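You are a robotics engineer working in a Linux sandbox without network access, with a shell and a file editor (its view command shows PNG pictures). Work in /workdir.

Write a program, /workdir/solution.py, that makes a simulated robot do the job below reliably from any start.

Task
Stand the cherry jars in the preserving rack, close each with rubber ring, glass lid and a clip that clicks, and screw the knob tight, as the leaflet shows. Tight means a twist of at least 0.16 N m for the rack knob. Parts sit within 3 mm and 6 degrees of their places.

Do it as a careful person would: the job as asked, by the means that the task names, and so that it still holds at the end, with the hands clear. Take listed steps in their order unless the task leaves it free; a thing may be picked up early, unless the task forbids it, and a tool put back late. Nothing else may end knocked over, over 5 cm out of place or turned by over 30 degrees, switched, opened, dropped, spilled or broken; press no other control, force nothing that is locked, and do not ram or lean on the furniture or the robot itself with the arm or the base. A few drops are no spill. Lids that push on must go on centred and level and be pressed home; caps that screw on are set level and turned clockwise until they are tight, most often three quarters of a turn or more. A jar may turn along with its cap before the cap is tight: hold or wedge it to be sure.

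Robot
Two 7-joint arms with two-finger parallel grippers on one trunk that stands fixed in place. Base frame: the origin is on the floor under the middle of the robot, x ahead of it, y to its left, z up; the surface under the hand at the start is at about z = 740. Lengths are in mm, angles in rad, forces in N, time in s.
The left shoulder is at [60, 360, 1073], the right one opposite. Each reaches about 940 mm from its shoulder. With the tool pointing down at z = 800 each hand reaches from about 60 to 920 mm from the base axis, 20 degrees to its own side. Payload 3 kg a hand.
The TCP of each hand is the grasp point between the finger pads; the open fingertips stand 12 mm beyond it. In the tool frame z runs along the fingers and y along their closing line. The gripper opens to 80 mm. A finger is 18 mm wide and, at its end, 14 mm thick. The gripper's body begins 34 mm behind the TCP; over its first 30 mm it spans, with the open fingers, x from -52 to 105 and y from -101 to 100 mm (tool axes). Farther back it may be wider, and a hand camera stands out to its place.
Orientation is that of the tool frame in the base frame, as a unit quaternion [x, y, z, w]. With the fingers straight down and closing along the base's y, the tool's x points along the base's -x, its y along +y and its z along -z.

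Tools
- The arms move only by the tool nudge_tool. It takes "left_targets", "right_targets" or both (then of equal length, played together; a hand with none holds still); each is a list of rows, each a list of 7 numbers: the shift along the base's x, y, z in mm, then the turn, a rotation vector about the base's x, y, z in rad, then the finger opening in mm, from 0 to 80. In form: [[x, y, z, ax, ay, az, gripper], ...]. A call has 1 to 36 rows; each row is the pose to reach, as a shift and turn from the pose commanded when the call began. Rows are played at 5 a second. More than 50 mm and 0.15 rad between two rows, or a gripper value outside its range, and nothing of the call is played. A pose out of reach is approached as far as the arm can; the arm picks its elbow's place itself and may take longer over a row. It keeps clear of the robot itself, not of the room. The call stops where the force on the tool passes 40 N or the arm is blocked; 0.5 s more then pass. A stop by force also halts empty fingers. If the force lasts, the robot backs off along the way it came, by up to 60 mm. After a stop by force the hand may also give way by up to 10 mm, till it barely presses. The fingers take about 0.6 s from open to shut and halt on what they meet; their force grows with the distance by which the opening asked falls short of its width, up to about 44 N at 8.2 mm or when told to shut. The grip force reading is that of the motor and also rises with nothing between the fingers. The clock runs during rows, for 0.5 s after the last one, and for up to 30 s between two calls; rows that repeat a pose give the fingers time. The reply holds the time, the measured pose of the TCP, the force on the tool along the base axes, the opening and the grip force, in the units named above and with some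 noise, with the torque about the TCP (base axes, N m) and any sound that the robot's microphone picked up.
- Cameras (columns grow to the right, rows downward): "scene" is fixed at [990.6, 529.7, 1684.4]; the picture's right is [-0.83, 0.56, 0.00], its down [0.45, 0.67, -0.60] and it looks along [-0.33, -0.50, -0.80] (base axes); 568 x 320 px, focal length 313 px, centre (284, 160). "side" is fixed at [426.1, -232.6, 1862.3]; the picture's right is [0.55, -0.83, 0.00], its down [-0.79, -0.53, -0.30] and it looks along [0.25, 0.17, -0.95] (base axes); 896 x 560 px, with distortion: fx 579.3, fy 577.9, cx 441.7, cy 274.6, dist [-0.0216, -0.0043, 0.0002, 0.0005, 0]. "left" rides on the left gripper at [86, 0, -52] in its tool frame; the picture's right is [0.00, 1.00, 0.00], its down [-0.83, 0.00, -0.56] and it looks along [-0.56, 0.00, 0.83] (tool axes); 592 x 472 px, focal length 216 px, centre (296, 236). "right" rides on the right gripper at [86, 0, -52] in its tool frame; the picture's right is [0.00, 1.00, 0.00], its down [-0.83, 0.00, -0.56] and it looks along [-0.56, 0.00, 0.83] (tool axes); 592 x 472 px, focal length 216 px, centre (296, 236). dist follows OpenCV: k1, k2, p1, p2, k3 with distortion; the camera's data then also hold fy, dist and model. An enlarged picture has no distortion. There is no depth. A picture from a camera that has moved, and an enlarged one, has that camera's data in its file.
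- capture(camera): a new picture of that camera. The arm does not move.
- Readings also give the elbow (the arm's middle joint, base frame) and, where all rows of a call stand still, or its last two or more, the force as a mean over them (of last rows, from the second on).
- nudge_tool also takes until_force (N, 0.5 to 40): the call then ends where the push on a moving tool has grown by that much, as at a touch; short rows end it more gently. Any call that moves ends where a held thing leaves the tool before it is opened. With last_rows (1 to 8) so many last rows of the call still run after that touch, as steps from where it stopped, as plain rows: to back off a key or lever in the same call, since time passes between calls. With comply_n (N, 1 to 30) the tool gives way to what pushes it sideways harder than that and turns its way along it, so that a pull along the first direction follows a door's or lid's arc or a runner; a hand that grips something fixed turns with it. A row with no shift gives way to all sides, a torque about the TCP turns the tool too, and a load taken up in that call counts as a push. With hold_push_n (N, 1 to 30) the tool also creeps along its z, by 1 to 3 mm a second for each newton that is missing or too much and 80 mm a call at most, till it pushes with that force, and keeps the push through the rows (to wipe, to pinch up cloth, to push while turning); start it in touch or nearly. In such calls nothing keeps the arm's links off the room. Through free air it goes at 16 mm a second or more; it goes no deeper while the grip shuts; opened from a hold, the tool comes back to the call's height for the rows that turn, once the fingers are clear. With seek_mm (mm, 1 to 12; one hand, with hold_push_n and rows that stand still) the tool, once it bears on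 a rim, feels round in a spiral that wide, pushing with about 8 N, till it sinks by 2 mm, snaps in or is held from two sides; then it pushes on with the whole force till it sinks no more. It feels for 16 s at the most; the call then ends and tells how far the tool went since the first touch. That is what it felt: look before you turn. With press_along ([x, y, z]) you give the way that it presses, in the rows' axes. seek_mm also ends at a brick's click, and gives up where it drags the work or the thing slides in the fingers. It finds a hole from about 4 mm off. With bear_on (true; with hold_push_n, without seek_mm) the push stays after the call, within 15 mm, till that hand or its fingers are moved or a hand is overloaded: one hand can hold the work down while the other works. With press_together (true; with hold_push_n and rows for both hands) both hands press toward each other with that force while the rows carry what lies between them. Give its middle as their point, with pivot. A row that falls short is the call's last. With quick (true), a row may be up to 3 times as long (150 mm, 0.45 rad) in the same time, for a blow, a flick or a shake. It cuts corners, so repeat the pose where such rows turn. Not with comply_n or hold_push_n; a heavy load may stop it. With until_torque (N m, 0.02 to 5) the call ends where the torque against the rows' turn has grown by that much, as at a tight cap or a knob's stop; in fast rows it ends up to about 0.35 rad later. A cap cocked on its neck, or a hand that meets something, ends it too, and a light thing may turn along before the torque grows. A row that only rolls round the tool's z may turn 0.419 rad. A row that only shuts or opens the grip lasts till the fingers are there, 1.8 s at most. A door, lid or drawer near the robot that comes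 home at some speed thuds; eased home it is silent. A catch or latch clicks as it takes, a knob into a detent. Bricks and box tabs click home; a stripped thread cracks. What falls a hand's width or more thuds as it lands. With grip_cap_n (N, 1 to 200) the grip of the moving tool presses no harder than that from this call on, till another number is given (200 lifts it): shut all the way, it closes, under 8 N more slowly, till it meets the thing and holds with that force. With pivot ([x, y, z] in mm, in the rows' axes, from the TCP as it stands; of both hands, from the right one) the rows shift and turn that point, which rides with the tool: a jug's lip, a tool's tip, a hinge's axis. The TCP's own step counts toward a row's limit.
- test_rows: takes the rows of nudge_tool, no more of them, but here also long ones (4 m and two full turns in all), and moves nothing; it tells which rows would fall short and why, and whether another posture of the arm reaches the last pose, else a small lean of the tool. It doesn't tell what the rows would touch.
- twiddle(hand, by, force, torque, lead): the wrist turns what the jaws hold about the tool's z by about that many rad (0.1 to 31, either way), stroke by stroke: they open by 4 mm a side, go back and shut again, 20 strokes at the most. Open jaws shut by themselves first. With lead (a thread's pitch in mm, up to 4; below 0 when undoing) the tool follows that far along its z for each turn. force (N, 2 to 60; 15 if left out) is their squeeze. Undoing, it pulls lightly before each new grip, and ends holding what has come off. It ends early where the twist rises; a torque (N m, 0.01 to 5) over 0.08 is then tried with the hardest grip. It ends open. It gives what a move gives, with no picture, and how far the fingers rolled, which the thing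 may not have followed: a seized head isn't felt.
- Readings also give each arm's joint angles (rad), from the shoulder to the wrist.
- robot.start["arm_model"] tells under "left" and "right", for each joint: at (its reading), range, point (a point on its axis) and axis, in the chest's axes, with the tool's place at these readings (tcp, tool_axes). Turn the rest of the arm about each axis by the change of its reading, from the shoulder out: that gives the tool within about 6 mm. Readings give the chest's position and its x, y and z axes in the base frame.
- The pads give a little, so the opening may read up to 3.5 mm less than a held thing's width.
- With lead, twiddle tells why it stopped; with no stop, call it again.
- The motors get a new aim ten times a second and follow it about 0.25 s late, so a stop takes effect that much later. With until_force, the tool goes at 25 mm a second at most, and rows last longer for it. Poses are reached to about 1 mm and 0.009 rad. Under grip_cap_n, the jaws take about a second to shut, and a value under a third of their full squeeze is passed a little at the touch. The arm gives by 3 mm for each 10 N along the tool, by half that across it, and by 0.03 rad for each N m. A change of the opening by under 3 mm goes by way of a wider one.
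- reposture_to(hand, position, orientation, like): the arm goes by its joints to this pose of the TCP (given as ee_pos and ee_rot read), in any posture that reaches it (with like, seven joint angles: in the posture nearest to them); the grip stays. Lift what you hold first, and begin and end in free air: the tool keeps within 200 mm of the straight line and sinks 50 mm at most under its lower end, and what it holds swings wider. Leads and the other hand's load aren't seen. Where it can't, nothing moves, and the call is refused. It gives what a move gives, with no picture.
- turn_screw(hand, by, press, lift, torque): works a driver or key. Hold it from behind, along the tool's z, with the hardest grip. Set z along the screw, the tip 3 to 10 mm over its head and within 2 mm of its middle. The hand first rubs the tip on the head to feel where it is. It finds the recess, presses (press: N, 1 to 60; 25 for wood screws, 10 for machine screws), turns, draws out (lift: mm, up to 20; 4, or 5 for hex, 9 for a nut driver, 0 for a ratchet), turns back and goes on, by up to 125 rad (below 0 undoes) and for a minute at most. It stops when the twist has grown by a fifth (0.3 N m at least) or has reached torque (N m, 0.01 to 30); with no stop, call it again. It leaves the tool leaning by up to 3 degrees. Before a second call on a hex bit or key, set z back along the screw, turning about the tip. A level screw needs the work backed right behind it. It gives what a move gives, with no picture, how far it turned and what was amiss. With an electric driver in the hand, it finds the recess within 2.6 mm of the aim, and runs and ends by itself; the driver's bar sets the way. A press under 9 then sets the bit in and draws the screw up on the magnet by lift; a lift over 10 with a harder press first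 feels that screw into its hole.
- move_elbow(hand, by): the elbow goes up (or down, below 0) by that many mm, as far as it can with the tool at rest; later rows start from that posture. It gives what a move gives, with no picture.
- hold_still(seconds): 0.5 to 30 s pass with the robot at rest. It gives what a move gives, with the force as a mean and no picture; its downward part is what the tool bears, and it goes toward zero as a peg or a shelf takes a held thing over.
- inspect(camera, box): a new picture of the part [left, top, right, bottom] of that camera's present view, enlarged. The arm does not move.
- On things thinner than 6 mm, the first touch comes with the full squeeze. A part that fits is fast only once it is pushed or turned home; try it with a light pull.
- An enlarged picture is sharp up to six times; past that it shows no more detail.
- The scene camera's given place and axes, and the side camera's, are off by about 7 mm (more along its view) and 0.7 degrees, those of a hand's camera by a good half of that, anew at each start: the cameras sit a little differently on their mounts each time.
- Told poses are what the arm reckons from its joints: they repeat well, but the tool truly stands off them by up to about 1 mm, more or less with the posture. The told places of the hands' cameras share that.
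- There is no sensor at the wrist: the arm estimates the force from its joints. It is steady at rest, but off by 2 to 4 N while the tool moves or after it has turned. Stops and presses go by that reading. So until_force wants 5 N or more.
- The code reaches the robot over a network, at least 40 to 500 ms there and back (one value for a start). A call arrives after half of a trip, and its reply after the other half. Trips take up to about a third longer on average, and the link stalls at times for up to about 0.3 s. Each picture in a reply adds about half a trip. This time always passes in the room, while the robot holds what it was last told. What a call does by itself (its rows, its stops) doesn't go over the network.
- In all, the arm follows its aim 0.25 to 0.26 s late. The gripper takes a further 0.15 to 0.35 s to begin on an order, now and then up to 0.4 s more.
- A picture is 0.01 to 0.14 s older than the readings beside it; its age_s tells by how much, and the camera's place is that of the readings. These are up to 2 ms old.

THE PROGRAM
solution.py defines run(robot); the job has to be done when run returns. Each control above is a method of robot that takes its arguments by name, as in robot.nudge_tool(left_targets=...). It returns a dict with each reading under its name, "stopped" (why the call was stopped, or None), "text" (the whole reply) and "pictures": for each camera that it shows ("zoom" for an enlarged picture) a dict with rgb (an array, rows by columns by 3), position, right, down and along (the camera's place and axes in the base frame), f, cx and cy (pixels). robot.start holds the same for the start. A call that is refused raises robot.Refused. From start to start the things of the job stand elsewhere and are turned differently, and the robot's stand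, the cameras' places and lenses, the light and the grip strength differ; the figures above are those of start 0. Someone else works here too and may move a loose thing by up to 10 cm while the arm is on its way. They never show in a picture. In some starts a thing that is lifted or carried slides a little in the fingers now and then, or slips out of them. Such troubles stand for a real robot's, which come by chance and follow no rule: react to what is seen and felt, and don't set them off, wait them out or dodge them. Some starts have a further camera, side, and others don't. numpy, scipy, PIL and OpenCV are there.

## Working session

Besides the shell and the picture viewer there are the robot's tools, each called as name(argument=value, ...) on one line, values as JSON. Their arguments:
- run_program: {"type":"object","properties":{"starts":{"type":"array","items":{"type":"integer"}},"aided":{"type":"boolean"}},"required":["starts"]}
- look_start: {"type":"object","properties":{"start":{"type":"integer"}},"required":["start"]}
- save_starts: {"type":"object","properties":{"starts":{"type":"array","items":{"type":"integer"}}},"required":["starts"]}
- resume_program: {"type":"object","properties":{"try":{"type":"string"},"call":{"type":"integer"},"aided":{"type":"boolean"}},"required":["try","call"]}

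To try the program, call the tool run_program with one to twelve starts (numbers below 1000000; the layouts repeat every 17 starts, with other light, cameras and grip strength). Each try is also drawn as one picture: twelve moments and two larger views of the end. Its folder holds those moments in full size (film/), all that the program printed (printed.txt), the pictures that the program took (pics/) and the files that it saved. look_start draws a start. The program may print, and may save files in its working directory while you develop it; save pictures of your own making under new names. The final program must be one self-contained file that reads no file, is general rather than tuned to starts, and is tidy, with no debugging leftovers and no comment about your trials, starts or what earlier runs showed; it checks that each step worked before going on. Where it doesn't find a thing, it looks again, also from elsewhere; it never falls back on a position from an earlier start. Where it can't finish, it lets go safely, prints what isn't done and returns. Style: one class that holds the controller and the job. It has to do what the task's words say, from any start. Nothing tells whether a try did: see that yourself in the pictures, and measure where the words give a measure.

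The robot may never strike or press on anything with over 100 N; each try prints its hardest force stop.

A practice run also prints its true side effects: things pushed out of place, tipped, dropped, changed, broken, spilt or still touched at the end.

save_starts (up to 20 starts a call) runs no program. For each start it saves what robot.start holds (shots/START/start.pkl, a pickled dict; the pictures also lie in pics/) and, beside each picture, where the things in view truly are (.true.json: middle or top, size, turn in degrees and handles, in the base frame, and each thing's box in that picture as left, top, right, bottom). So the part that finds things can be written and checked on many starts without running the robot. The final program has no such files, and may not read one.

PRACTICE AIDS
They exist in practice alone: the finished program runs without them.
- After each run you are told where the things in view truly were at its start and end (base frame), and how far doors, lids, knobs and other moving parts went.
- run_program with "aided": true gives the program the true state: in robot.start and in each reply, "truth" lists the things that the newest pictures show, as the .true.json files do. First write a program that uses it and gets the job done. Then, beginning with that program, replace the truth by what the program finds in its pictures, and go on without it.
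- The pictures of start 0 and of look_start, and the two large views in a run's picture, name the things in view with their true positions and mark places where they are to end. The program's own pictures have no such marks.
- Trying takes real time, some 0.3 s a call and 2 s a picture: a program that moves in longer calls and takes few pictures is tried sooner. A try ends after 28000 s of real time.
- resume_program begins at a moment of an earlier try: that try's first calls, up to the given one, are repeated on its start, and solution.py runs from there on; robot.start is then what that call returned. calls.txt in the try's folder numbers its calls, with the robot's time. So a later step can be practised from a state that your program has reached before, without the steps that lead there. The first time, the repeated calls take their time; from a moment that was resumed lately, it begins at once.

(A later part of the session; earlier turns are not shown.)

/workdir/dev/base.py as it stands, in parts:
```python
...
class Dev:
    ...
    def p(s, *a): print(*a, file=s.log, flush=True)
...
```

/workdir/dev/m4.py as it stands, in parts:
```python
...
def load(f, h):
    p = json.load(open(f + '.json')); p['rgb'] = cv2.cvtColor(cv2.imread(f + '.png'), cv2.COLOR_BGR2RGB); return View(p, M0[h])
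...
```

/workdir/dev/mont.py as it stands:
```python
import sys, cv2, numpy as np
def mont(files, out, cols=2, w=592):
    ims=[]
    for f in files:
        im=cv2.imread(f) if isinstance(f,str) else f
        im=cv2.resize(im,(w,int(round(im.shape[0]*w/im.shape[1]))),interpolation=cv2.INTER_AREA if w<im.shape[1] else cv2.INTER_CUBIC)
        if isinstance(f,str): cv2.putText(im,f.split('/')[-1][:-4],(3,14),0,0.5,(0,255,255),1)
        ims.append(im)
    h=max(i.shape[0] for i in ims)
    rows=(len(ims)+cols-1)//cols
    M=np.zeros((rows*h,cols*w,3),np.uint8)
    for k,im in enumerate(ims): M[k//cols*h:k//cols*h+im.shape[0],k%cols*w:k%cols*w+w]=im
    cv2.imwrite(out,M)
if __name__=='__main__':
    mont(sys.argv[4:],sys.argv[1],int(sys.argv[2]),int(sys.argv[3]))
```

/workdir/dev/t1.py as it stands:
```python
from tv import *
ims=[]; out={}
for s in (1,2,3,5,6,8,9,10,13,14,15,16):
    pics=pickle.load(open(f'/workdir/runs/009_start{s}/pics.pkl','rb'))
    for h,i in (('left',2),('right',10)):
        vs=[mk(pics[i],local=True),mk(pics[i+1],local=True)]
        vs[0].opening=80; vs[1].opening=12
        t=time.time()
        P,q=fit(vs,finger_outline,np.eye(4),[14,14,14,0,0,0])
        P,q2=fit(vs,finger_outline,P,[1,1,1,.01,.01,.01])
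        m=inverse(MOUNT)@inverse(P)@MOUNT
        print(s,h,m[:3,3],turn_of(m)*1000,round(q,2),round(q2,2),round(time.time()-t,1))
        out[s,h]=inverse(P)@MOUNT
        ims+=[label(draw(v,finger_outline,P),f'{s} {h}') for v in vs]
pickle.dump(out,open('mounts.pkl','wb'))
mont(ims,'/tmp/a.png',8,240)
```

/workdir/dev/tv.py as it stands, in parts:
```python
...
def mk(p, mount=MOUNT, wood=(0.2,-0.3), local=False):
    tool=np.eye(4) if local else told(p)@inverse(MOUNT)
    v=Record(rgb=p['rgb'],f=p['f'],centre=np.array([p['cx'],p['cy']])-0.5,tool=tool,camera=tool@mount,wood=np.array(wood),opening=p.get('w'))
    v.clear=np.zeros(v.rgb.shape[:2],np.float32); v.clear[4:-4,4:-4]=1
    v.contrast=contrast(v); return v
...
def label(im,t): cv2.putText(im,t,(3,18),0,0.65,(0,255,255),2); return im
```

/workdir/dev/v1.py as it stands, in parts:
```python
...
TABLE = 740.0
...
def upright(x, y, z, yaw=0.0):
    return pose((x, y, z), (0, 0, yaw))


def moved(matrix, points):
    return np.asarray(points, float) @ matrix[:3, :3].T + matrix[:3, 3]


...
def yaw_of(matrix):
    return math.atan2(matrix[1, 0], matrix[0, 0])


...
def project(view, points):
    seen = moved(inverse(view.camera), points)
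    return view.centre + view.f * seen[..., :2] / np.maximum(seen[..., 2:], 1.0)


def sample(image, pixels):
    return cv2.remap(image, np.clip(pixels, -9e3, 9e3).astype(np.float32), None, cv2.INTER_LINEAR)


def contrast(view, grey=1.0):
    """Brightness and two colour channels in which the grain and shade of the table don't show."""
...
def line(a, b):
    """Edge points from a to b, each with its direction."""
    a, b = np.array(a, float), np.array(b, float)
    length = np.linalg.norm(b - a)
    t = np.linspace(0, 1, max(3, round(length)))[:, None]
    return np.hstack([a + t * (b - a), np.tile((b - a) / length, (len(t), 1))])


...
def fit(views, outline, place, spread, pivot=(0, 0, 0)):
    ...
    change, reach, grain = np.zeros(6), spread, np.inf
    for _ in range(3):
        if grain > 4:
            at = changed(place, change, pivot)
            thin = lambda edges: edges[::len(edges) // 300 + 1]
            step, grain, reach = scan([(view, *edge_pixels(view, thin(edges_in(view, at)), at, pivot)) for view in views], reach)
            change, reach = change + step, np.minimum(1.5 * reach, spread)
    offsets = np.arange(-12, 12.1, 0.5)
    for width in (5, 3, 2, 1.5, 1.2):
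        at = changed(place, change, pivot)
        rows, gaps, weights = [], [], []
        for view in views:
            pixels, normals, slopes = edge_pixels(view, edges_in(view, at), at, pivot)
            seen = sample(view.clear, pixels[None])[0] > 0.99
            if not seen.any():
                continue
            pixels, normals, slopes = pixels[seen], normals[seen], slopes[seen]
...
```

```bash
cd /workdir/dev; sed -i 's/for width in (5, 3, 2, 1.5, 1.2):/for width in (6, 4, 3, 2, 2, 1.5, 1.5, 1.5):/' v1.py; python3 t1.py | awk '{printf "%s; ", $0} END {print ""}' | cut -c1-1500; cat >> v1.py <<'E'


def box(x, y, z):
    return np.array(list(itertools.product(x, y, z)), float)


def hide(view, corners):
    """Marks the part of the picture that a convex body covers as not to be used."""
    hull = cv2.convexHull(np.clip(project(view, corners), -9e3, 9e3).astype(np.int32))
    cv2.fillConvexPoly(view.clear, hull, 0.0)


def hide_gripper(view, margin=1.0):
    hide(view, moved(view.tool, box((-22, 22 + margin), (-101, 101), (-60, -33))))
    for side in (-1, 1):
        y = lambda *depths: [side * (view.opening / 2 + depth) for depth in depths]
        x = (-9 - margin, 9 + margin)
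        hide(view, moved(view.tool, box(x, y(-margin, 15 + margin), (-6, 12 + margin))))
        hide(view, moved(view.tool, np.vstack([box(x, y(7, 17 + margin), [-4]), box(x, y(12, 28 + margin), (-34, -20))])))


def colours(view):
    """How much each pixel looks like each material, from 0 to 1."""
    r, g, b = cv2.split(np.log(cv2.GaussianBlur(view.rgb, (0, 0), 0.6).astype(np.float32) + 8))
    red, blue = r - g - view.wood[0], b - g - view.wood[1]
    ramp = lambda value, low, high: np.clip((value - low) / (high - low), 0, 1).astype(np.float32)
    return {
        'green': ramp(-red - blue, 0.12, 0.28),
        'grey': ramp(blue - red, 0.1, 0.27) * ramp(red + blue, -0.25, -0.15) * ramp(-red, -0.05, 0.03),
        'cherry': ramp(red + 2 * blue, 0.25, 0.6) * ramp(red, 0.05, 0.2) * ramp(blue, -0.05, 0.08),
        'rubber': ramp(red, 0.25, 0.7) * ramp(r, 4.0, 4.6),
        'brown': ramp(red - blue, 0.15, 0.45) * ramp(-blue, -0.08, 0.04) * ramp(-red, -1.0, -0.75),
    }
E
cat > t2.py <<'E'
from tv import *
mounts=pickle.load(open('mounts.pkl','rb'))
X,Y=np.meshgrid(np.arange(240,1160,3.),np.arange(-760,860,3.),indexing='ij')
def views(s,tags=('wide',)):
    pics=pickle.load(open(f'/workdir/runs/009_start{s}/pics.pkl','rb')); out=[]
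    for h in ('left','right'):
        vs=[mk(p,mounts[s,h]) for p in pics if p['hand']==h and p['tag'] in tags]
        g=np.mgrid[450:900:8,-450:450:8].reshape(2,-1).T; P=np.c_[g,np.full(len(g),740)]; acc=[]
        for v in vs:
            hide_gripper(v); uv=project(v,P)[None]; c=np.log(sample(v.rgb,uv)[0][sample(v.clear,uv)[0]>.99]+8.); acc.append(c[:,::2]-c[:,1:2])
        w=np.median(np.vstack(acc),0)
        for v in vs: v.wood=w; v.hand=h
        out+=vs
    return out
if __name__=='__main__':
  ims=[]
  for s in map(int,sys.argv[1:]):
    vs=views(s); A=0;W=1e-9;B=0
    for v in vs:
        P=np.dstack([X,Y,0*X+755]); uv=project(v,P); d=P-v.camera[:3,3]; w=sample(v.clear,uv)*(d[...,2]/np.linalg.norm(d,axis=2))**8
        c=colours(v); col=np.dstack([c['grey'],c['green']+c['grey']+.5*c['brown'],c['cherry']*.5+c['rubber']+c['grey']+c['brown']])+c['cherry'][...,None]*[.7,0,0]
        A=A+sample(v.rgb[...,::-1].astype(np.float32),uv)*w[...,None]; B=B+sample(col.astype(np.float32),uv)*w[...,None]; W=W+w
    ims+=[label((A/W[...,None]).astype(np.uint8),str(s)),(np.clip(B/W[...,None],0,1)*255).astype(np.uint8)]
  mont(ims,'/tmp/a.png',4,480)
E
python3 t2.py 1 2 3 5 6 8 9 10 13 14 15 16
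```

```text
1 left [ 0.65 -3.76 -4.15] [-0.58 -3.11 -4.97] 0.47 0.57 0.3; 1 right [ 0.17 -2.26 -4.87] [ 0.19  4.62 -1.86] 0.63 0.66 0.3; 2 left [-3.72  1.97  5.74] [-0.09  4.72  0.75] 0.68 0.76 0.4; 2 right [ 1.39 -1.77 -0.74] [-0.54  0.37  0.44] 0.66 0.66 0.3; 3 left [ 1.29  1.35 -5.67] [ 0.34  2.52 -0.28] 0.63 0.64 0.3; 3 right [ 0.41  4.22 -8.29] [ 0.26  3.2  -0.02] 0.74 0.77 0.3; 5 left [-1.27 -2.4   1.51] [-0.49  6.83  7.21] 0.5 0.64 0.3; 5 right [ 3.79  2.61 12.35] [-0.36 -1.73 -2.61] 0.67 0.74 0.3; 6 left [1.42 1.58 0.98] [ 0.13 -0.7  -0.57] 0.72 0.72 0.3; 6 right [-0.29  1.78  1.29] [-0.01  1.77 -1.68] 0.6 0.58 0.3; 8 left [-2.36 -5.4   6.06] [ 0.66  2.71 -0.  ] 0.56 0.57 0.3; 8 right [ 0.1  -2.8  -8.71] [-0.47 -3.27 -3.11] 0.61 0.69 0.3; 9 left [ 2.58  1.62 -9.77] [ 0.    3.36 -1.53] 0.62 0.69 0.3; 9 right [-0.95  1.07  0.24] [0.04 5.63 5.38] 0.5 0.67 0.3; 10 left [-5.24 -1.84 -8.92] [-0.18 -1.76 -3.4 ] 0.63 0.72 0.3; 10 right [-1.77 -1.92  0.65] [-0.13  2.49 -6.01] 0.46 0.73 0.3; 13 left [-0.55 -0.33 -4.59] [ 0.03 -2.82 -1.26] 0.68 0.71 0.3; 13 right [-0.63  1.31 -0.82] [ 0.36 -0.1   6.64] 0.42 0.55 0.3; 14 left [ 2.33 -6.41  3.21] [0.18 0.47 4.83] 0.49 0.6 0.3; 14 right [-0.84 -0.19 -7.38] [ 0.35  0.43 -0.68] 0.6 0.6 0.3; 15 left [ 3.02 -4.67 -4.79] [ 0.27  0.8  -4.45] 0.53 0.64 0.3; 15 right [-0.39 -3.46 -4.47] [ 0.23 -0.71 -2.82] 0.66 0.73 0.3; 16 left [-0.85 -0.68  0.26] [-0.1   1.09  1.35] 0.58 0.61 0.3; 16 right [ 1.1  -0.08  0.7 ] [-0.32 -1.97  1.34] 0.56 0.56 0.3; 
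```

View /tmp/a.png

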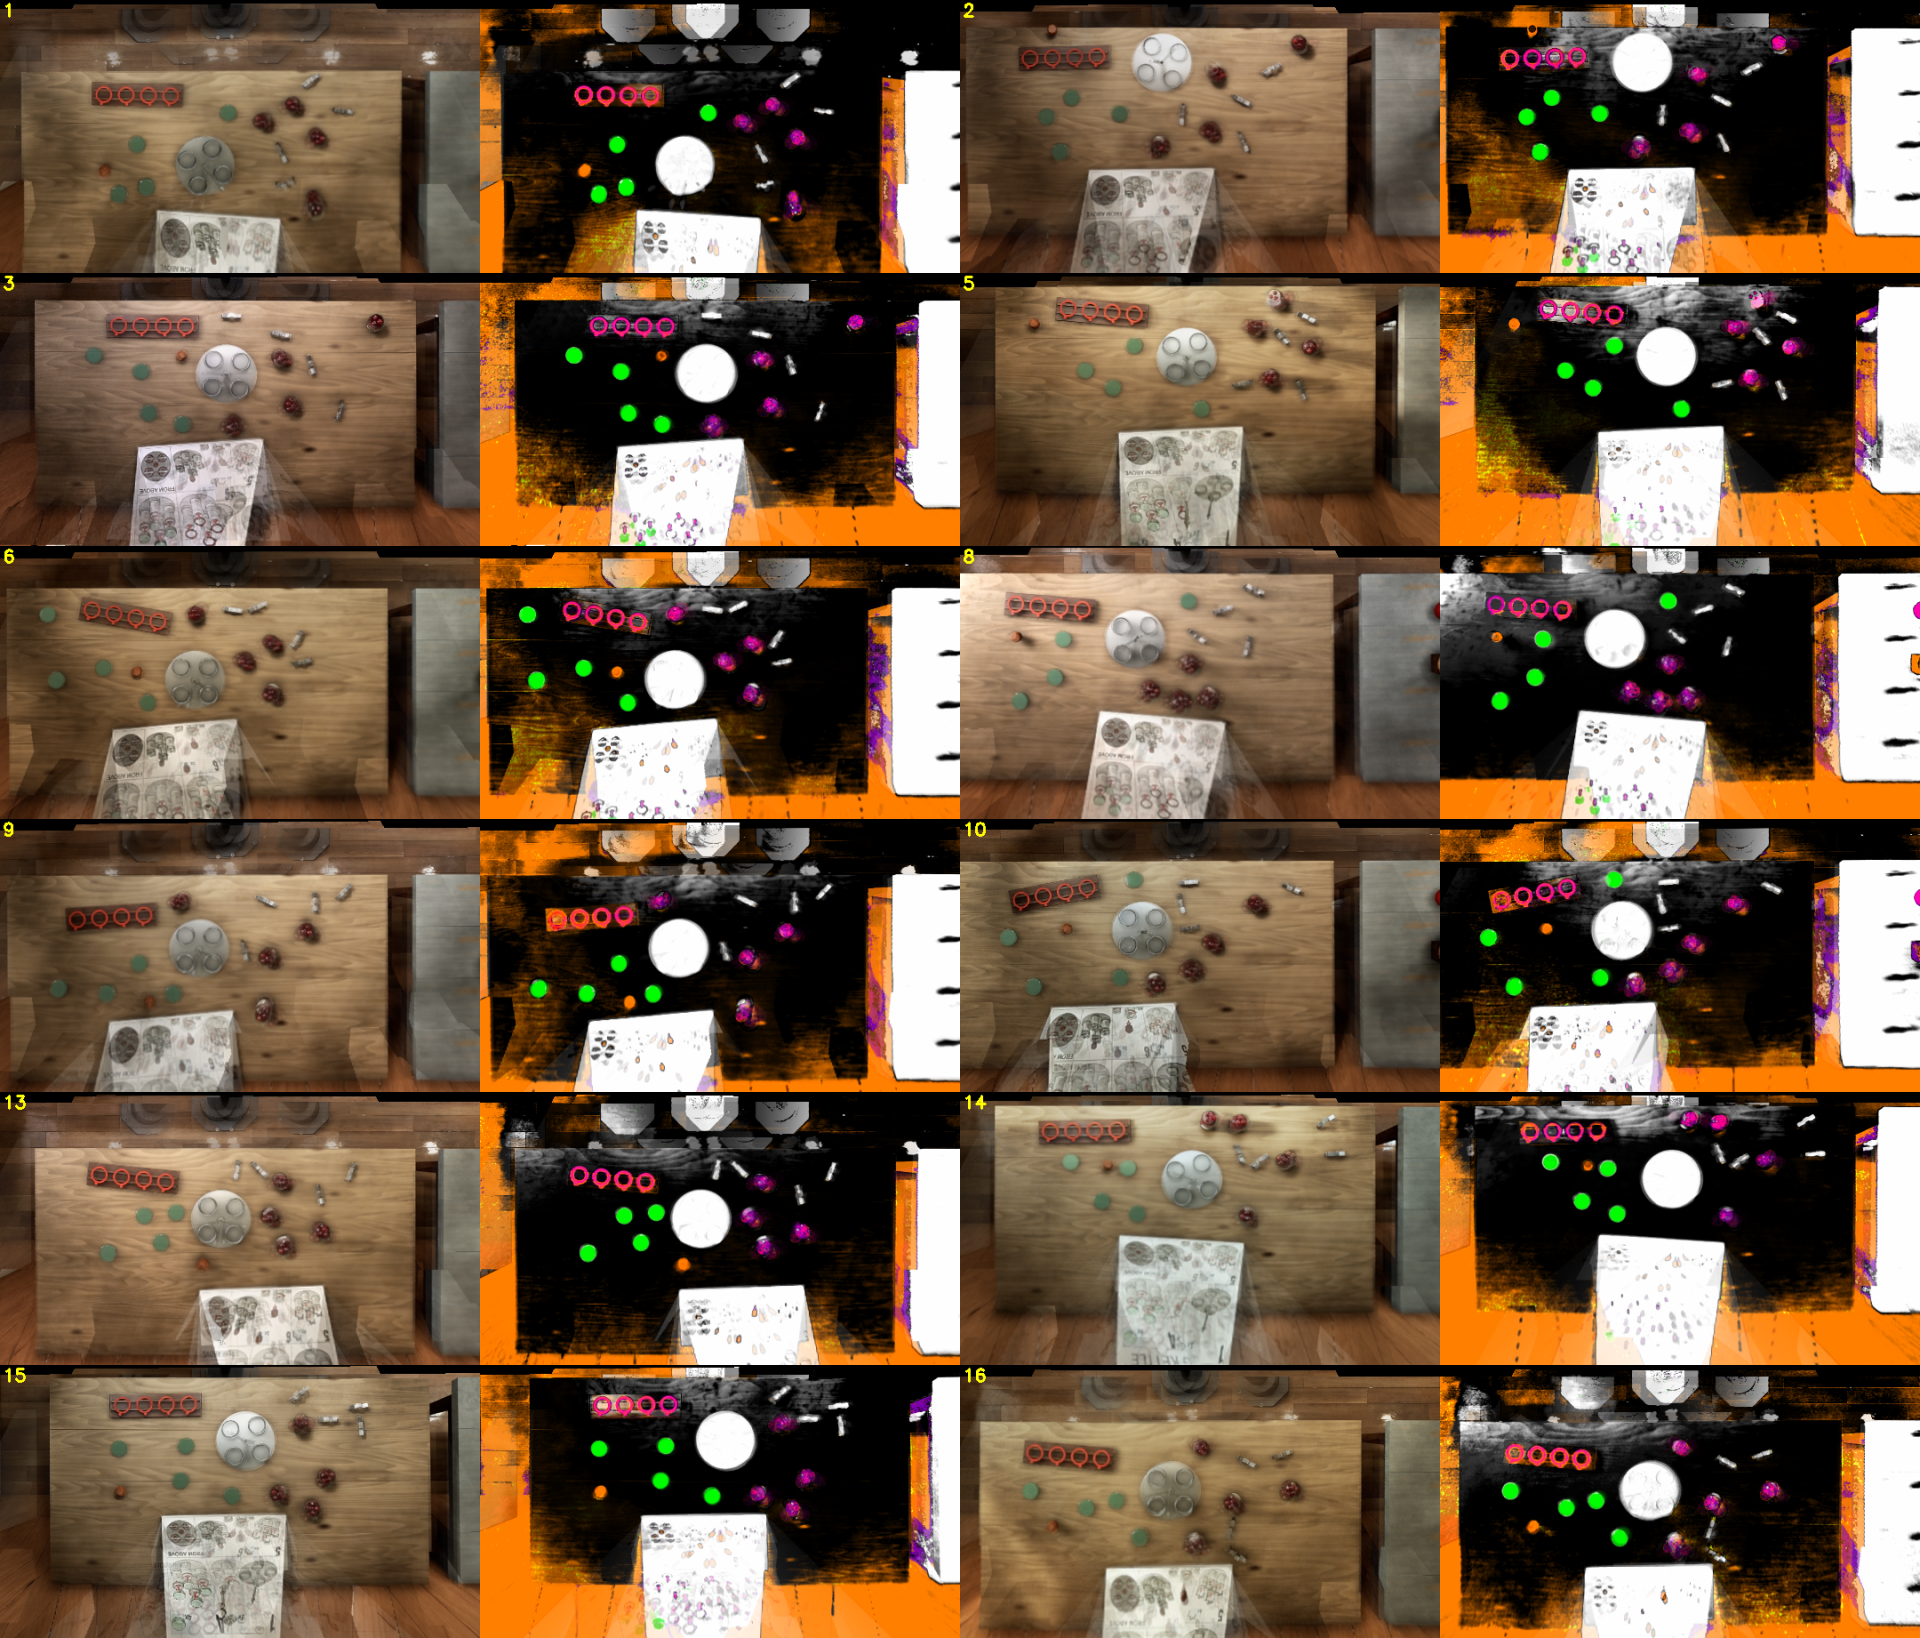

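```bash
cd /workdir/dev; python3 - <<'E'
s=open('v1.py').read()
a=s.index('def colours(')
s=s[:a]+'''def colours(view):
    """How much each pixel looks like each material, from 0 to 1."""
    r, g, b = cv2.split(np.log(cv2.GaussianBlur(view.rgb, (0, 0), 0.6).astype(np.float32) + 8))
    red, blue = r - g - view.wood[0], b - g - view.wood[1]
    ramp = lambda value, low, high: np.clip((value - low) / (high - low), 0, 1).astype(np.float32)
    return {
        'green': ramp(-red - blue, 0.1, 0.28),
        'grey': ramp(blue - red, 0.02, 0.32) * ramp(red + blue, -0.25, -0.15) * ramp(-red, -0.06, 0.0),
        'cherry': ramp(red + 2 * blue, 0.25, 0.6) * ramp(red, 0.05, 0.2) * ramp(blue, -0.05, 0.08) * ramp(-g, -4.5, -4.1),
        'rubber': ramp(red, 0.25, 0.7) * ramp(r, 4.0, 4.6),
        'brown': ramp(red - 0.5 * blue, 0.1, 0.4) * ramp(red - 3 * blue, -0.1, 0.1) * ramp(-red, -1.1, -0.8),
    }


def band(inner, outer, z):
    """Points that fill a flat ring."""
    x, y = np.mgrid[-outer:outer + 1:1.5, -outer:outer + 1:1.5].reshape(2, -1)
    radius = np.hypot(x, y)
    return np.stack([x, y, np.full_like(x, z)], 1)[(radius >= inner) & (radius <= outer)]


def patch(x, y, z, step=1.5):
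    """Points that fill a flat rectangle."""
    return box(np.arange(x[0], x[1] + 0.1, step), np.arange(y[0], y[1] + 0.1, step), [z])


def clip_points(y):
    return [patch((-30, -9), y, 30), patch((9, 30), y, 30), patch((-6, 6), y, 42), patch((-30, -30), y, 14), patch((30, 30), y, 14)]


def leaflet_points(y, heights):
    return [patch((0.36 * z - 3, 0.36 * z + 3), y, z, 3) for z in heights]


ROWS = (20, 80, 140, 200)
# colour, points inside the part, points just outside it, the turns to try (degrees), least score
PATTERNS = {
    'leaflet': ('grey', leaflet_points((-205, 205), ROWS) + [patch((5, 15), (-205, 205), 20, 3)],
                leaflet_points((-260, -220), ROWS) + leaflet_points((220, 260), ROWS) + [patch((-15, -5), (-205, 205), 0, 3)], range(-20, 21, 2), 0.3),
    'rack': ('grey', [band(70, 98, 4)], [band(103, 120, 4)], [0], 0.3),
    'jar': ('cherry', [band(0, 21, z) for z in (10, 35, 60)], [band(32, 42, z) for z in (10, 60)], [0], 0.3),
    'ring': ('rubber', [band(22.5, 27, 18)], [band(0, 18, 18), band(31, 36, 18)], [0], 0.3),
    'lid': ('green', [band(0, 26, 8)], [band(32, 40, 8)], [0], 0.3),
    'clip': ('grey', clip_points((-3, 3)), clip_points((-16, -12)) + clip_points((12, 16)) + [patch((-46, -40), (-6, 6), 30), patch((40, 46), (-6, 6), 30)],
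             range(0, 180, 10), 0.2),
    'knob': ('brown', [band(0, 14, z) for z in (22, 38)], [band(23, 32, 30)], [0], 0.3),
}


def search(views, kind, low, high, count):
    """The places (score, pose) in an area of the table where the pictures best show a kind of part."""
    colour, inside, outside, turns, least = PATTERNS[kind]
    inside, outside = np.vstack(inside), np.vstack(outside)
    points = np.vstack([inside, outside])
    weights = np.r_[np.full(len(inside), 1 / len(inside)), np.full(len(outside), -1 / len(outside))]
    size = np.linalg.norm(points[:, :2], axis=1).max()
    cell = 3.0 if size < 150 else 6.0
    rim = int(size / cell) + 2
    x, y = np.meshgrid(*[np.arange(a - rim * cell, b + rim * cell, cell) for a, b in zip(low, high)], indexing='ij')
    layers = {}
    for z in np.unique(points[:, 2]):
        total, trust = 0.0, 1e-6
        for view in views:
            spots = np.dstack([x, y, np.full_like(x, TABLE + z)])
            pixels, rays = project(view, spots), spots - view.camera[:3, 3]
            weight = sample(view.clear, pixels) * np.abs(rays[..., 2] / np.linalg.norm(rays, axis=2)) ** 4
            total, trust = total + weight * sample(view.colours[colour], pixels), trust + weight
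        layers[z] = (total / trust).astype(np.float32)
    scores = []
    for turn in turns:
        cells = np.round(moved(upright(0, 0, 0, math.radians(turn)), points)[:, :2] / cell).astype(int) + rim
        scores.append(0.0)
        for z, layer in layers.items():
            kernel = np.zeros((2 * rim + 1,) * 2, np.float32)
            np.add.at(kernel, tuple(cells[points[:, 2] == z].T), weights[points[:, 2] == z])
            scores[-1] = scores[-1] + cv2.filter2D(layer, -1, kernel)[rim:-rim, rim:-rim]
    x, y, score, best_turn = x[rim:-rim, rim:-rim], y[rim:-rim, rim:-rim], np.max(scores, 0), np.argmax(scores, 0)
    found = []
    while len(found) < count and score.max() > least * 0.3:
        at = np.unravel_index(score.argmax(), score.shape)
        found.append((float(score[at]), upright(x[at], y[at], TABLE, math.radians(turns[best_turn[at]]))))
        score[np.hypot(x - x[at], y - y[at]) < max(45, size * 0.9)] = 0
    return found


LEAFLET = np.vstack([box([0, 204], [-212, 212], [0]), box([102], [-212, 212], [280])])
E=0
'''
s=s.replace('E=0\n','')
open('v1.py','w').write(s)
E
cat > t3.py <<'E'
from t2 import *
names={'preserving rack':'rack','small cherry jar':'jar','rubber jar ring':'ring','glass jar lid':'lid','spring clip':'clip'}
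def truth(s):
    T={}
    for t in json.load(open(f'/workdir/runs/009_start{s}/truth.json')):
        k=names.get(t['name']); y=np.radians(t['yaw']); c=np.array(t['centre'][:2])-(4.5*np.array([np.cos(y),np.sin(y)]) if k=='ring' else 0)
        T.setdefault(k,[]).append((c,t['yaw']))
    return T
if __name__=='__main__':
  ims=[]
  for s in map(int,sys.argv[1:]):
    vs=views(s); T=truth(s); t0=time.time()
    for v in vs: v.colours=colours(v)
    (sc,L),=search(vs,'leaflet',(650,-350),(1100,350),1)
    for v in vs: hide(v,moved(L,LEAFLET*[1,1.03,1.03]))
    txt=f'{s} leaf {sc:.2f} {L[:2,3]} {np.degrees(yaw_of(L)):.0f}'
    for k,n in (('rack',1),('jar',4),('ring',4),('lid',4),('clip',4),('knob',1)):
        F=search(vs,k,(270,-700),(1020,680),n+1)
        err=[min(np.linalg.norm(P[:2,3]-c) for _,P in F[:n]) for c,y in T.get(k,[])]
        txt+=f' | {k} {F[n-1][0]:.2f}/{F[n][0] if len(F)>n else 0:.2f} e{max(err,default=0):.0f}'
        if k=='clip': txt+=' y%d'%max(abs((np.degrees(yaw_of(min(F,key=lambda f:np.linalg.norm(f[1][:2,3]-c))[1]))-y+90)%180-90) for c,y in T[k])
    print(txt,round(time.time()-t0,1))
    for v in (vs[1],vs[4]): ims.append(label(cv2.cvtColor((v.rgb*(0.6+0.4*v.clear[...,None])).astype(np.uint8),cv2.COLOR_RGB2BGR)[150:],str(s)))
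  mont(ims,'/tmp/a.png',4,480)
E
python3 t3.py 1 2 3 5 6 8 9 10 13 14 15 16
```

```text
1 leaf 0.94 [962. -26.] -4 | rack 0.86/0.24 e3 | jar 0.47/0.25 e5 | ring 0.65/0.18 e2 | lid 0.88/0.11 e4 | clip 0.57/0.46 e2 y4 | knob 0.86/0.55 e0 1.4
2 leaf 0.90 [ 812. -110.] 0 | rack 0.65/0.24 e1 | jar 0.51/0.30 e3 | ring 0.62/0.17 e4 | lid 0.93/0.00 e2 | clip 0.78/0.53 e2 y5 | knob 0.54/0.43 e0 1.4
3 leaf 0.91 [812. -80.] 4 | rack 0.89/0.22 e2 | jar 0.59/0.51 e4 | ring 0.55/0.15 e2 | lid 0.95/0.00 e3 | clip 0.61/0.43 e3 y2 | knob 0.60/0.49 e0 1.4
5 leaf 0.94 [770. -14.] 2 | rack 0.80/0.17 e2 | jar 0.41/0.30 e118 | ring 0.48/0.16 e1 | lid 0.95/0.12 e2 | clip 0.81/0.63 e4 y4 | knob 0.82/0.77 e0 1.4
6 leaf 0.93 [ 842. -170.] 4 | rack 0.91/0.22 e2 | jar 0.49/0.27 e4 | ring 0.64/0.16 e2 | lid 0.92/0.09 e3 | clip 0.73/0.49 e2 y5 | knob 0.84/0.59 e0 1.4
8 leaf 0.90 [818. -74.] -6 | rack 0.77/0.33 e3 | jar 0.49/0.17 e4 | ring 0.28/0.12 e4 | lid 0.93/0.00 e3 | clip 0.70/0.53 e4 y5 | knob 0.66/0.55 e0 1.4
9 leaf 0.94 [ 902. -176.] 4 | rack 0.90/0.22 e3 | jar 0.37/0.22 e5 | ring 0.69/0.22 e4 | lid 0.89/0.00 e6 | clip 0.72/0.47 e3 y4 | knob 0.84/0.43 e0 1.4
10 leaf 0.92 [ 866. -236.] 0 | rack 0.82/0.32 e2 | jar 0.46/0.25 e5 | ring 0.65/0.21 e3 | lid 0.89/0.15 e3 | clip 0.67/0.49 e4 y5 | knob 0.88/0.45 e0 1.4
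13 leaf 0.93 [902. 118.] 2 | rack 0.91/0.25 e4 | jar 0.49/0.19 e2 | ring 0.65/0.19 e2 | lid 0.93/0.00 e3 | clip 0.75/0.45 e2 y4 | knob 0.84/0.49 e0 1.4
14 leaf 0.96 [734. -14.] -4 | rack 0.94/0.20 e3 | jar 0.41/0.39 e9 | ring 0.35/0.11 e5 | lid 0.90/0.13 e4 | clip 0.85/0.49 e5 y4 | knob 0.72/0.64 e0 1.4
15 leaf 0.93 [746.  -2.] 0 | rack 0.82/0.14 e1 | jar 0.49/0.17 e4 | ring 0.59/0.17 e3 | lid 0.94/0.00 e3 | clip 0.66/0.42 e4 y3 | knob 0.82/0.61 e0 1.4
16 leaf 0.94 [920. -56.] 0 | rack 0.81/0.25 e3 | jar 0.32/0.27 e5 | ring 0.58/0.18 e3 | lid 0.87/0.00 e4 | clip 0.45/0.43 e6 y2 | knob 0.88/0.46 e0 1.4
```

View /tmp/a.png

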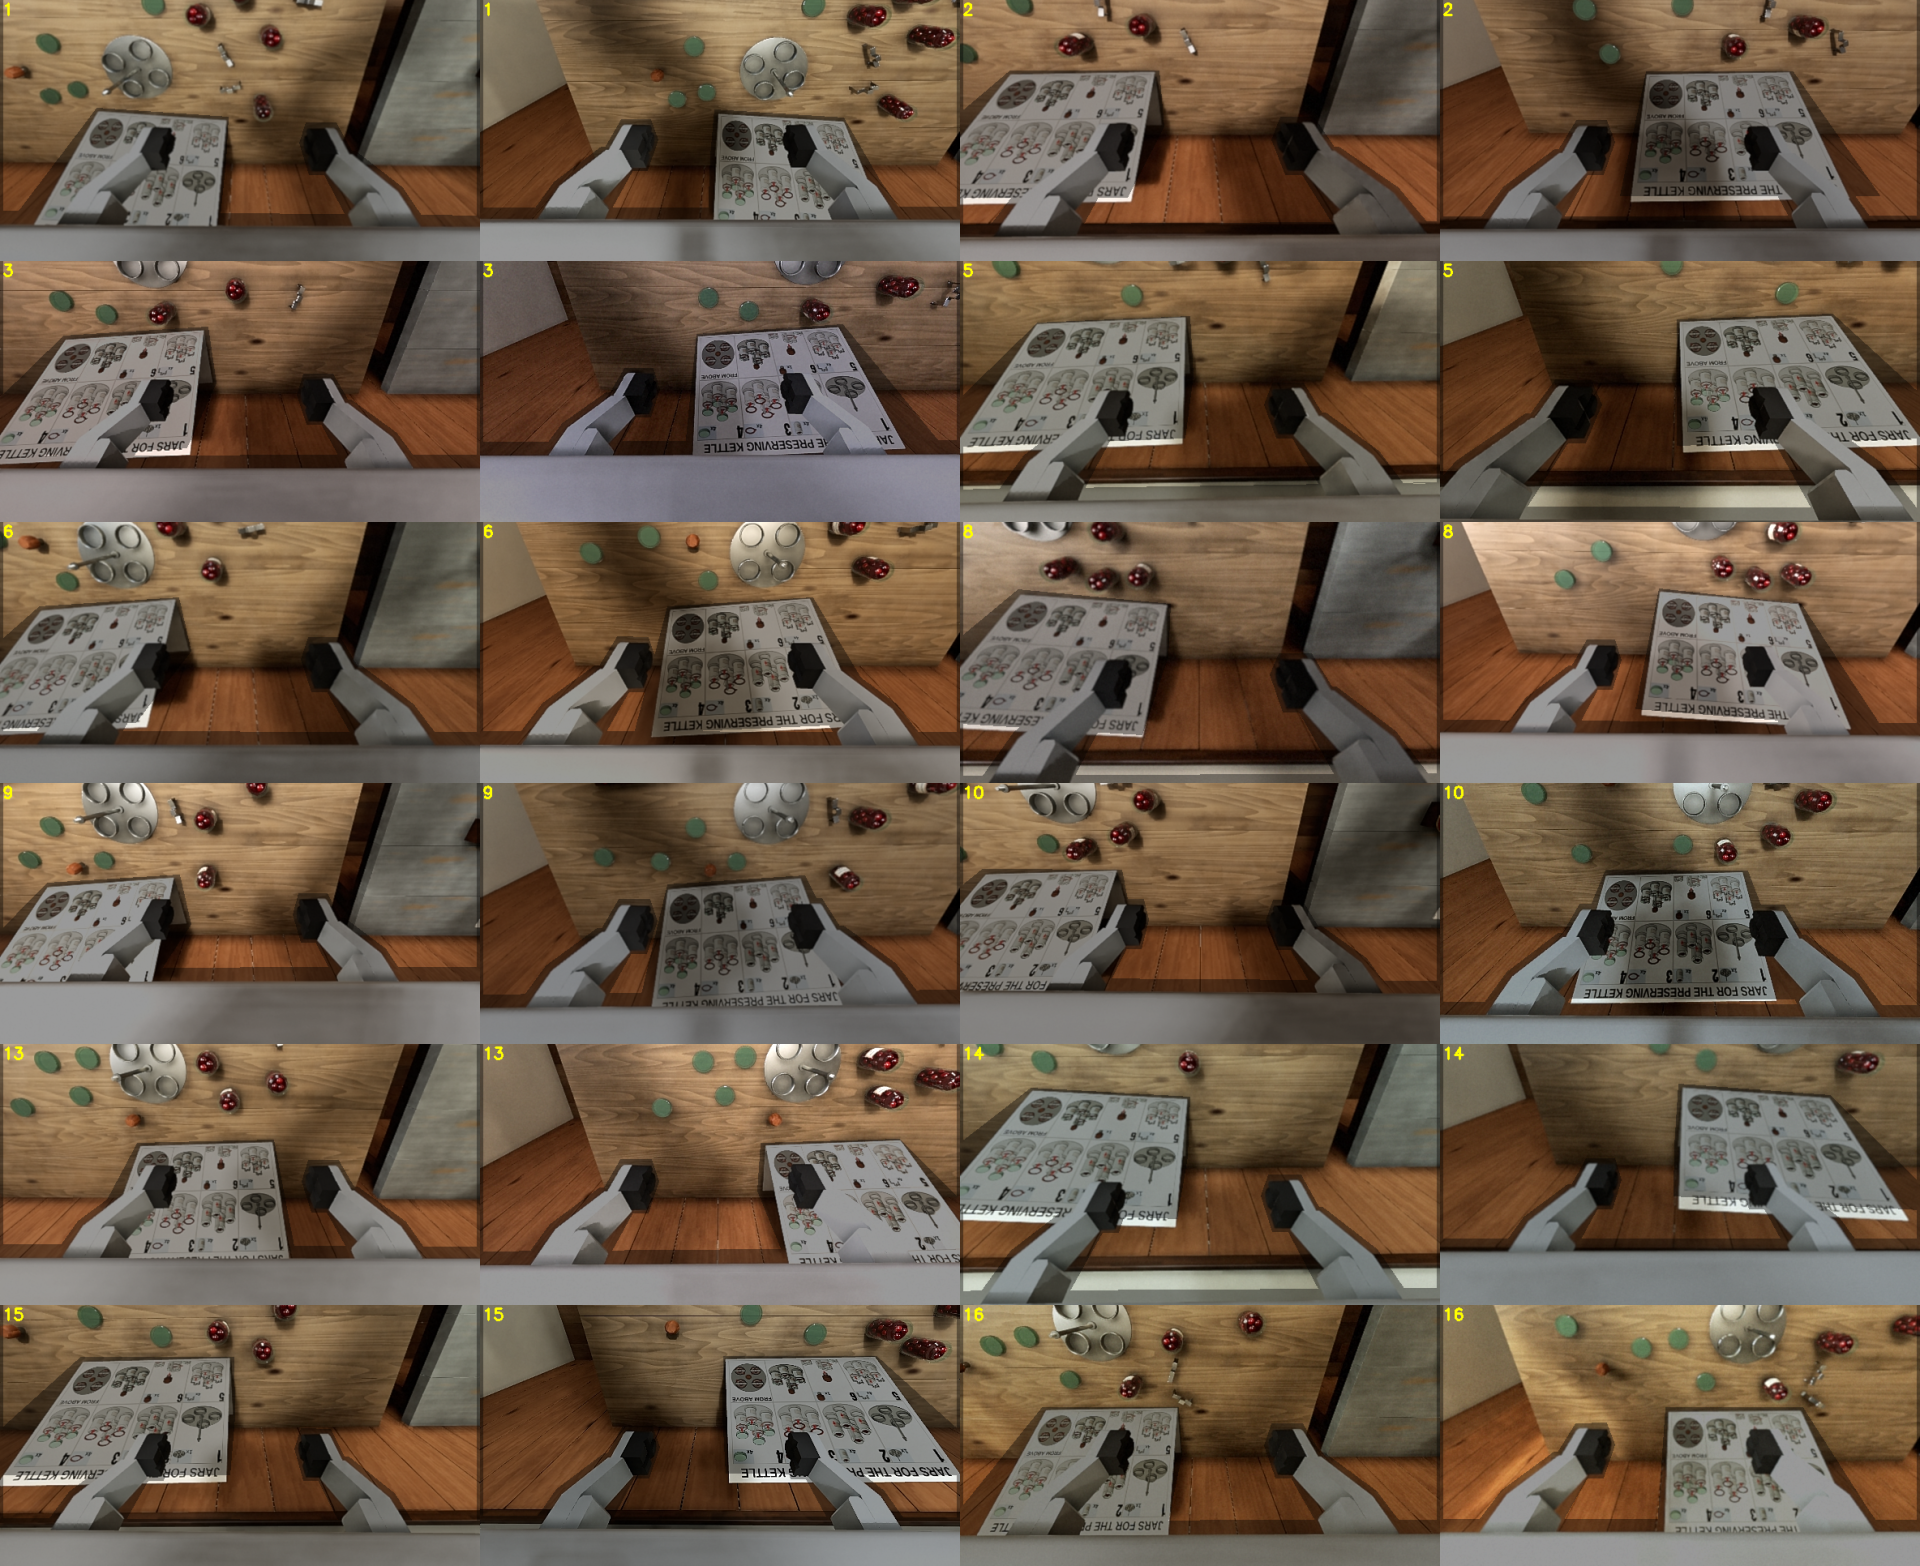

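```bash
cd /workdir/dev; cat > t4.py <<'E'
from t3 import *
def thin(e,k): return e[::k]
for s in map(int,sys.argv[1:]):
    vs=views(s); T=truth(s)
    for v in vs: v.colours=colours(v); v.contrast=contrast(v)
    (sc,L),=search(vs,'leaflet',(650,-350),(1100,350),1)
    best=[]
    if s in (5,14,15):
      for W in (206,208,210,212):
       for H,D in itertools.product((285,292,299,306),(75,85,95,105)):
        o=lambda eye,v: thin(np.vstack([line((0,-W,0),(0,W,0)),line((D,-W,H),(D,W,H)),line((0,-W,0),(D,-W,H)),line((0,W,0),(D,W,H))]),8)
        P,q=fit(vs[1::3],o,L,[12,8,0,0,0,.03]); best.append((round(q,2),W,H,D,(P[:2,3]-L[:2,3]).round()))
      print(s,sorted(best,key=lambda b:-b[0])[:4])
    for v in vs: hide(v,moved(L,LEAFLET*[1,1.03,1.1]))
    out=[]
    for a,b in (((0,-500,0),(0,500,0)),):
        P,q=fit(vs,lambda e,v: thin(line(a,b),6),upright(390,0,740),[130,0,0,0,0,0]); out.append((P[0,3].round(),round(q,2)))
    x0=out[0][0]
    P,q=fit(vs,lambda e,v: thin(line((0,-600,0),(0,600,0)),6),upright(x0+715,0,740),[30,0,0,0,0,0]); out.append((P[0,3].round()-x0,round(q,2)))
    for y in (-700,600):
        P,q=fit(vs,lambda e,v: thin(line((0,0,0),(700,0,0)),4),upright(x0,y,740),[0,130,0,0,0,0]); out.append((P[1,3].round(),round(q,2)))
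    print(s,[(float(a),b) for a,b in out],out[3][0]-out[2][0],'leaflet',L[0,3]-x0)
    for k,n in (('jar',4),('clip',4),('knob',1)):
        F=search(vs,k,(270,-700),(1020,680),n+2)
        print('   ',k,[(round(a,2),int(P[0,3]),int(P[1,3])) for a,P in F[n-1:]])
E
python3 t4.py 1 2 3 5 6 8 9 10 13 14 15 16
```

```text
1 [(477.0, 0.5), (721.0, 0.55), (-695.0, 0.44), (598.0, 0.52)] 1293.0 leaflet 485.0
    jar [(0.47, 903, 296), (0.25, 675, 608), (0.17, 846, 611)]
    clip [(0.57, 852, 200), (0.46, 270, -28), (0.43, 270, 26)]
    knob [(0.86, 807, -406), (0.55, 894, 293), (0.44, 582, -415)]
2 [(328.0, 0.57), (720.0, 0.51), (-752.0, 0.77), (549.0, 0.69)] 1301.0 leaflet 484.0
    jar [(0.51, 723, -88), (0.3, 627, 563), (0.23, 705, 554)]
    clip [(0.78, 714, 194), (0.53, 270, -70), (0.51, 270, 29)]
    knob [(0.54, 420, 602), (0.44, 981, -343), (0.42, 465, -523)]
3 [(327.0, 0.54), (717.0, 0.51), (-650.0, 0.68), (650.0, 0.65)] 1300.0 leaflet 485.0
    jar [(0.59, 741, 26), (0.51, 426, 668), (0.18, 786, 656)]
    clip [(0.61, 387, 20), (0.43, 270, 29), (0.37, 291, -55)]
    knob [(0.6, 519, -145), (0.49, 420, 659), (0.45, 447, -133)]
5 [(0.56, 210, 285, 105, array([ 3., -2.])), (0.55, 206, 285, 105, array([ 3., -6.])), (0.55, 210, 292, 95, array([ 3., -2.])), (0.55, 210, 299, 85, array([ 3., -1.]))]
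5 [(260.0, 0.21), (735.0, 0.56), (-649.0, 0.65), (647.0, 0.62)] 1296.0 leaflet 510.0
    jar [(0.41, 384, 677), (0.3, 336, 314), (0.21, 831, 647)]
    clip [(0.81, 390, 407), (0.63, 270, 74), (0.51, 270, -25)]
    knob [(0.82, 414, -505), (0.77, 384, 662), (0.54, 273, -148)]
6 [(378.0, 0.73), (717.0, 0.56), (-747.0, 0.66), (551.0, 0.82)] 1298.0 leaflet 464.0
    jar [(0.49, 729, 155), (0.27, 882, 560), (0.25, 684, 566)]
    clip [(0.73, 444, 107), (0.49, 390, 659), (0.47, 276, -25)]
    knob [(0.84, 660, -295), (0.59, 1011, -391), (0.55, 456, 602)]
8 [(326.0, 0.51), (722.0, 0.36), (-797.0, 0.67), (503.0, 0.44)] 1300.0 leaflet 492.0
    jar [(0.49, 720, -121), (0.17, 840, 512), (0.15, 942, 518)]
    clip [(0.7, 576, 209), (0.53, 345, 614), (0.44, 381, 584)]
    knob [(0.66, 543, -559), (0.55, 990, 146), (0.46, 423, 560)]
9 [(425.0, 0.59), (716.0, 0.52), (-743.0, 0.47), (551.0, 0.62)] 1294.0 leaflet 477.0
    jar [(0.37, 873, 137), (0.22, 921, 560), (0.17, 873, 569)]
    clip [(0.72, 519, 302), (0.47, 963, -394), (0.45, 270, -49)]
    knob [(0.84, 849, -256), (0.43, 588, -277), (0.4, 594, -349)]
10 [(378.0, 0.57), (717.0, 0.57), (-795.0, 0.51), (505.0, 0.73)] 1300.0 leaflet 488.0
    jar [(0.46, 786, -106), (0.25, 876, 518), (0.23, 525, 518)]
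    clip [(0.67, 522, -16), (0.49, 387, 620), (0.48, 753, -100)]
    knob [(0.88, 606, -397), (0.45, 453, 563), (0.43, 498, -331)]
13 [(426.0, 0.59), (719.0, 0.55), (-650.0, 0.6), (646.0, 0.69)] 1296.0 leaflet 476.0
    jar [(0.49, 750, 200), (0.19, 987, 653), (0.13, 522, 638)]
    clip [(0.75, 501, 38), (0.45, 720, 200), (0.4, 270, -34)]
    knob [(0.84, 813, -76), (0.49, 489, 653), (0.46, 552, -349)]
14 [(0.61, 212, 285, 105, array([6., 1.])), (0.6, 212, 285, 95, array([6., 1.])), (0.6, 212, 292, 105, array([6., 1.])), (0.59, 208, 285, 95, array([ 6., -3.]))]
14 [(265.0, 0.18), (734.0, 0.59), (-651.0, 0.62), (646.0, 0.56)] 1297.0 leaflet 469.0
    jar [(0.41, 336, 83), (0.39, 393, 671), (0.19, 792, 656)]
    clip [(0.85, 447, 179), (0.49, 423, 677), (0.4, 270, -43)]
    knob [(0.72, 396, 653), (0.64, 489, -259), (0.48, 945, -235)]
15 [(0.54, 212, 285, 105, array([ 7., -4.])), (0.51, 212, 292, 95, array([ 8., -4.])), (0.51, 212, 292, 105, array([ 9., -3.])), (0.51, 212, 299, 85, array([ 8., -4.]))]
15 [(415.0, 0.35), (686.0, 0.17), (-597.0, 0.53), (700.0, 0.51)] 1297.0 leaflet 331.0
    jar [(0.49, 714, 293), (0.17, 390, 677), (0.15, 849, 662)]
    clip [(0.66, 339, 251), (0.42, 270, 35), (0.37, 573, 38)]
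    knob [(0.82, 663, -352), (0.61, 270, -127), (0.51, 936, -232)]
16 [(423.0, 0.44), (731.0, 0.44), (-705.0, 0.44), (597.0, 0.66)] 1302.0 leaflet 497.0
    jar [(0.32, 834, 35), (0.27, 840, 611), (0.25, 663, 608)]
    clip [(0.45, 876, 173), (0.43, 273, -34), (0.43, 801, 32)]
    knob [(0.88, 777, -442), (0.46, 573, -349), (0.45, 483, 647)]
```

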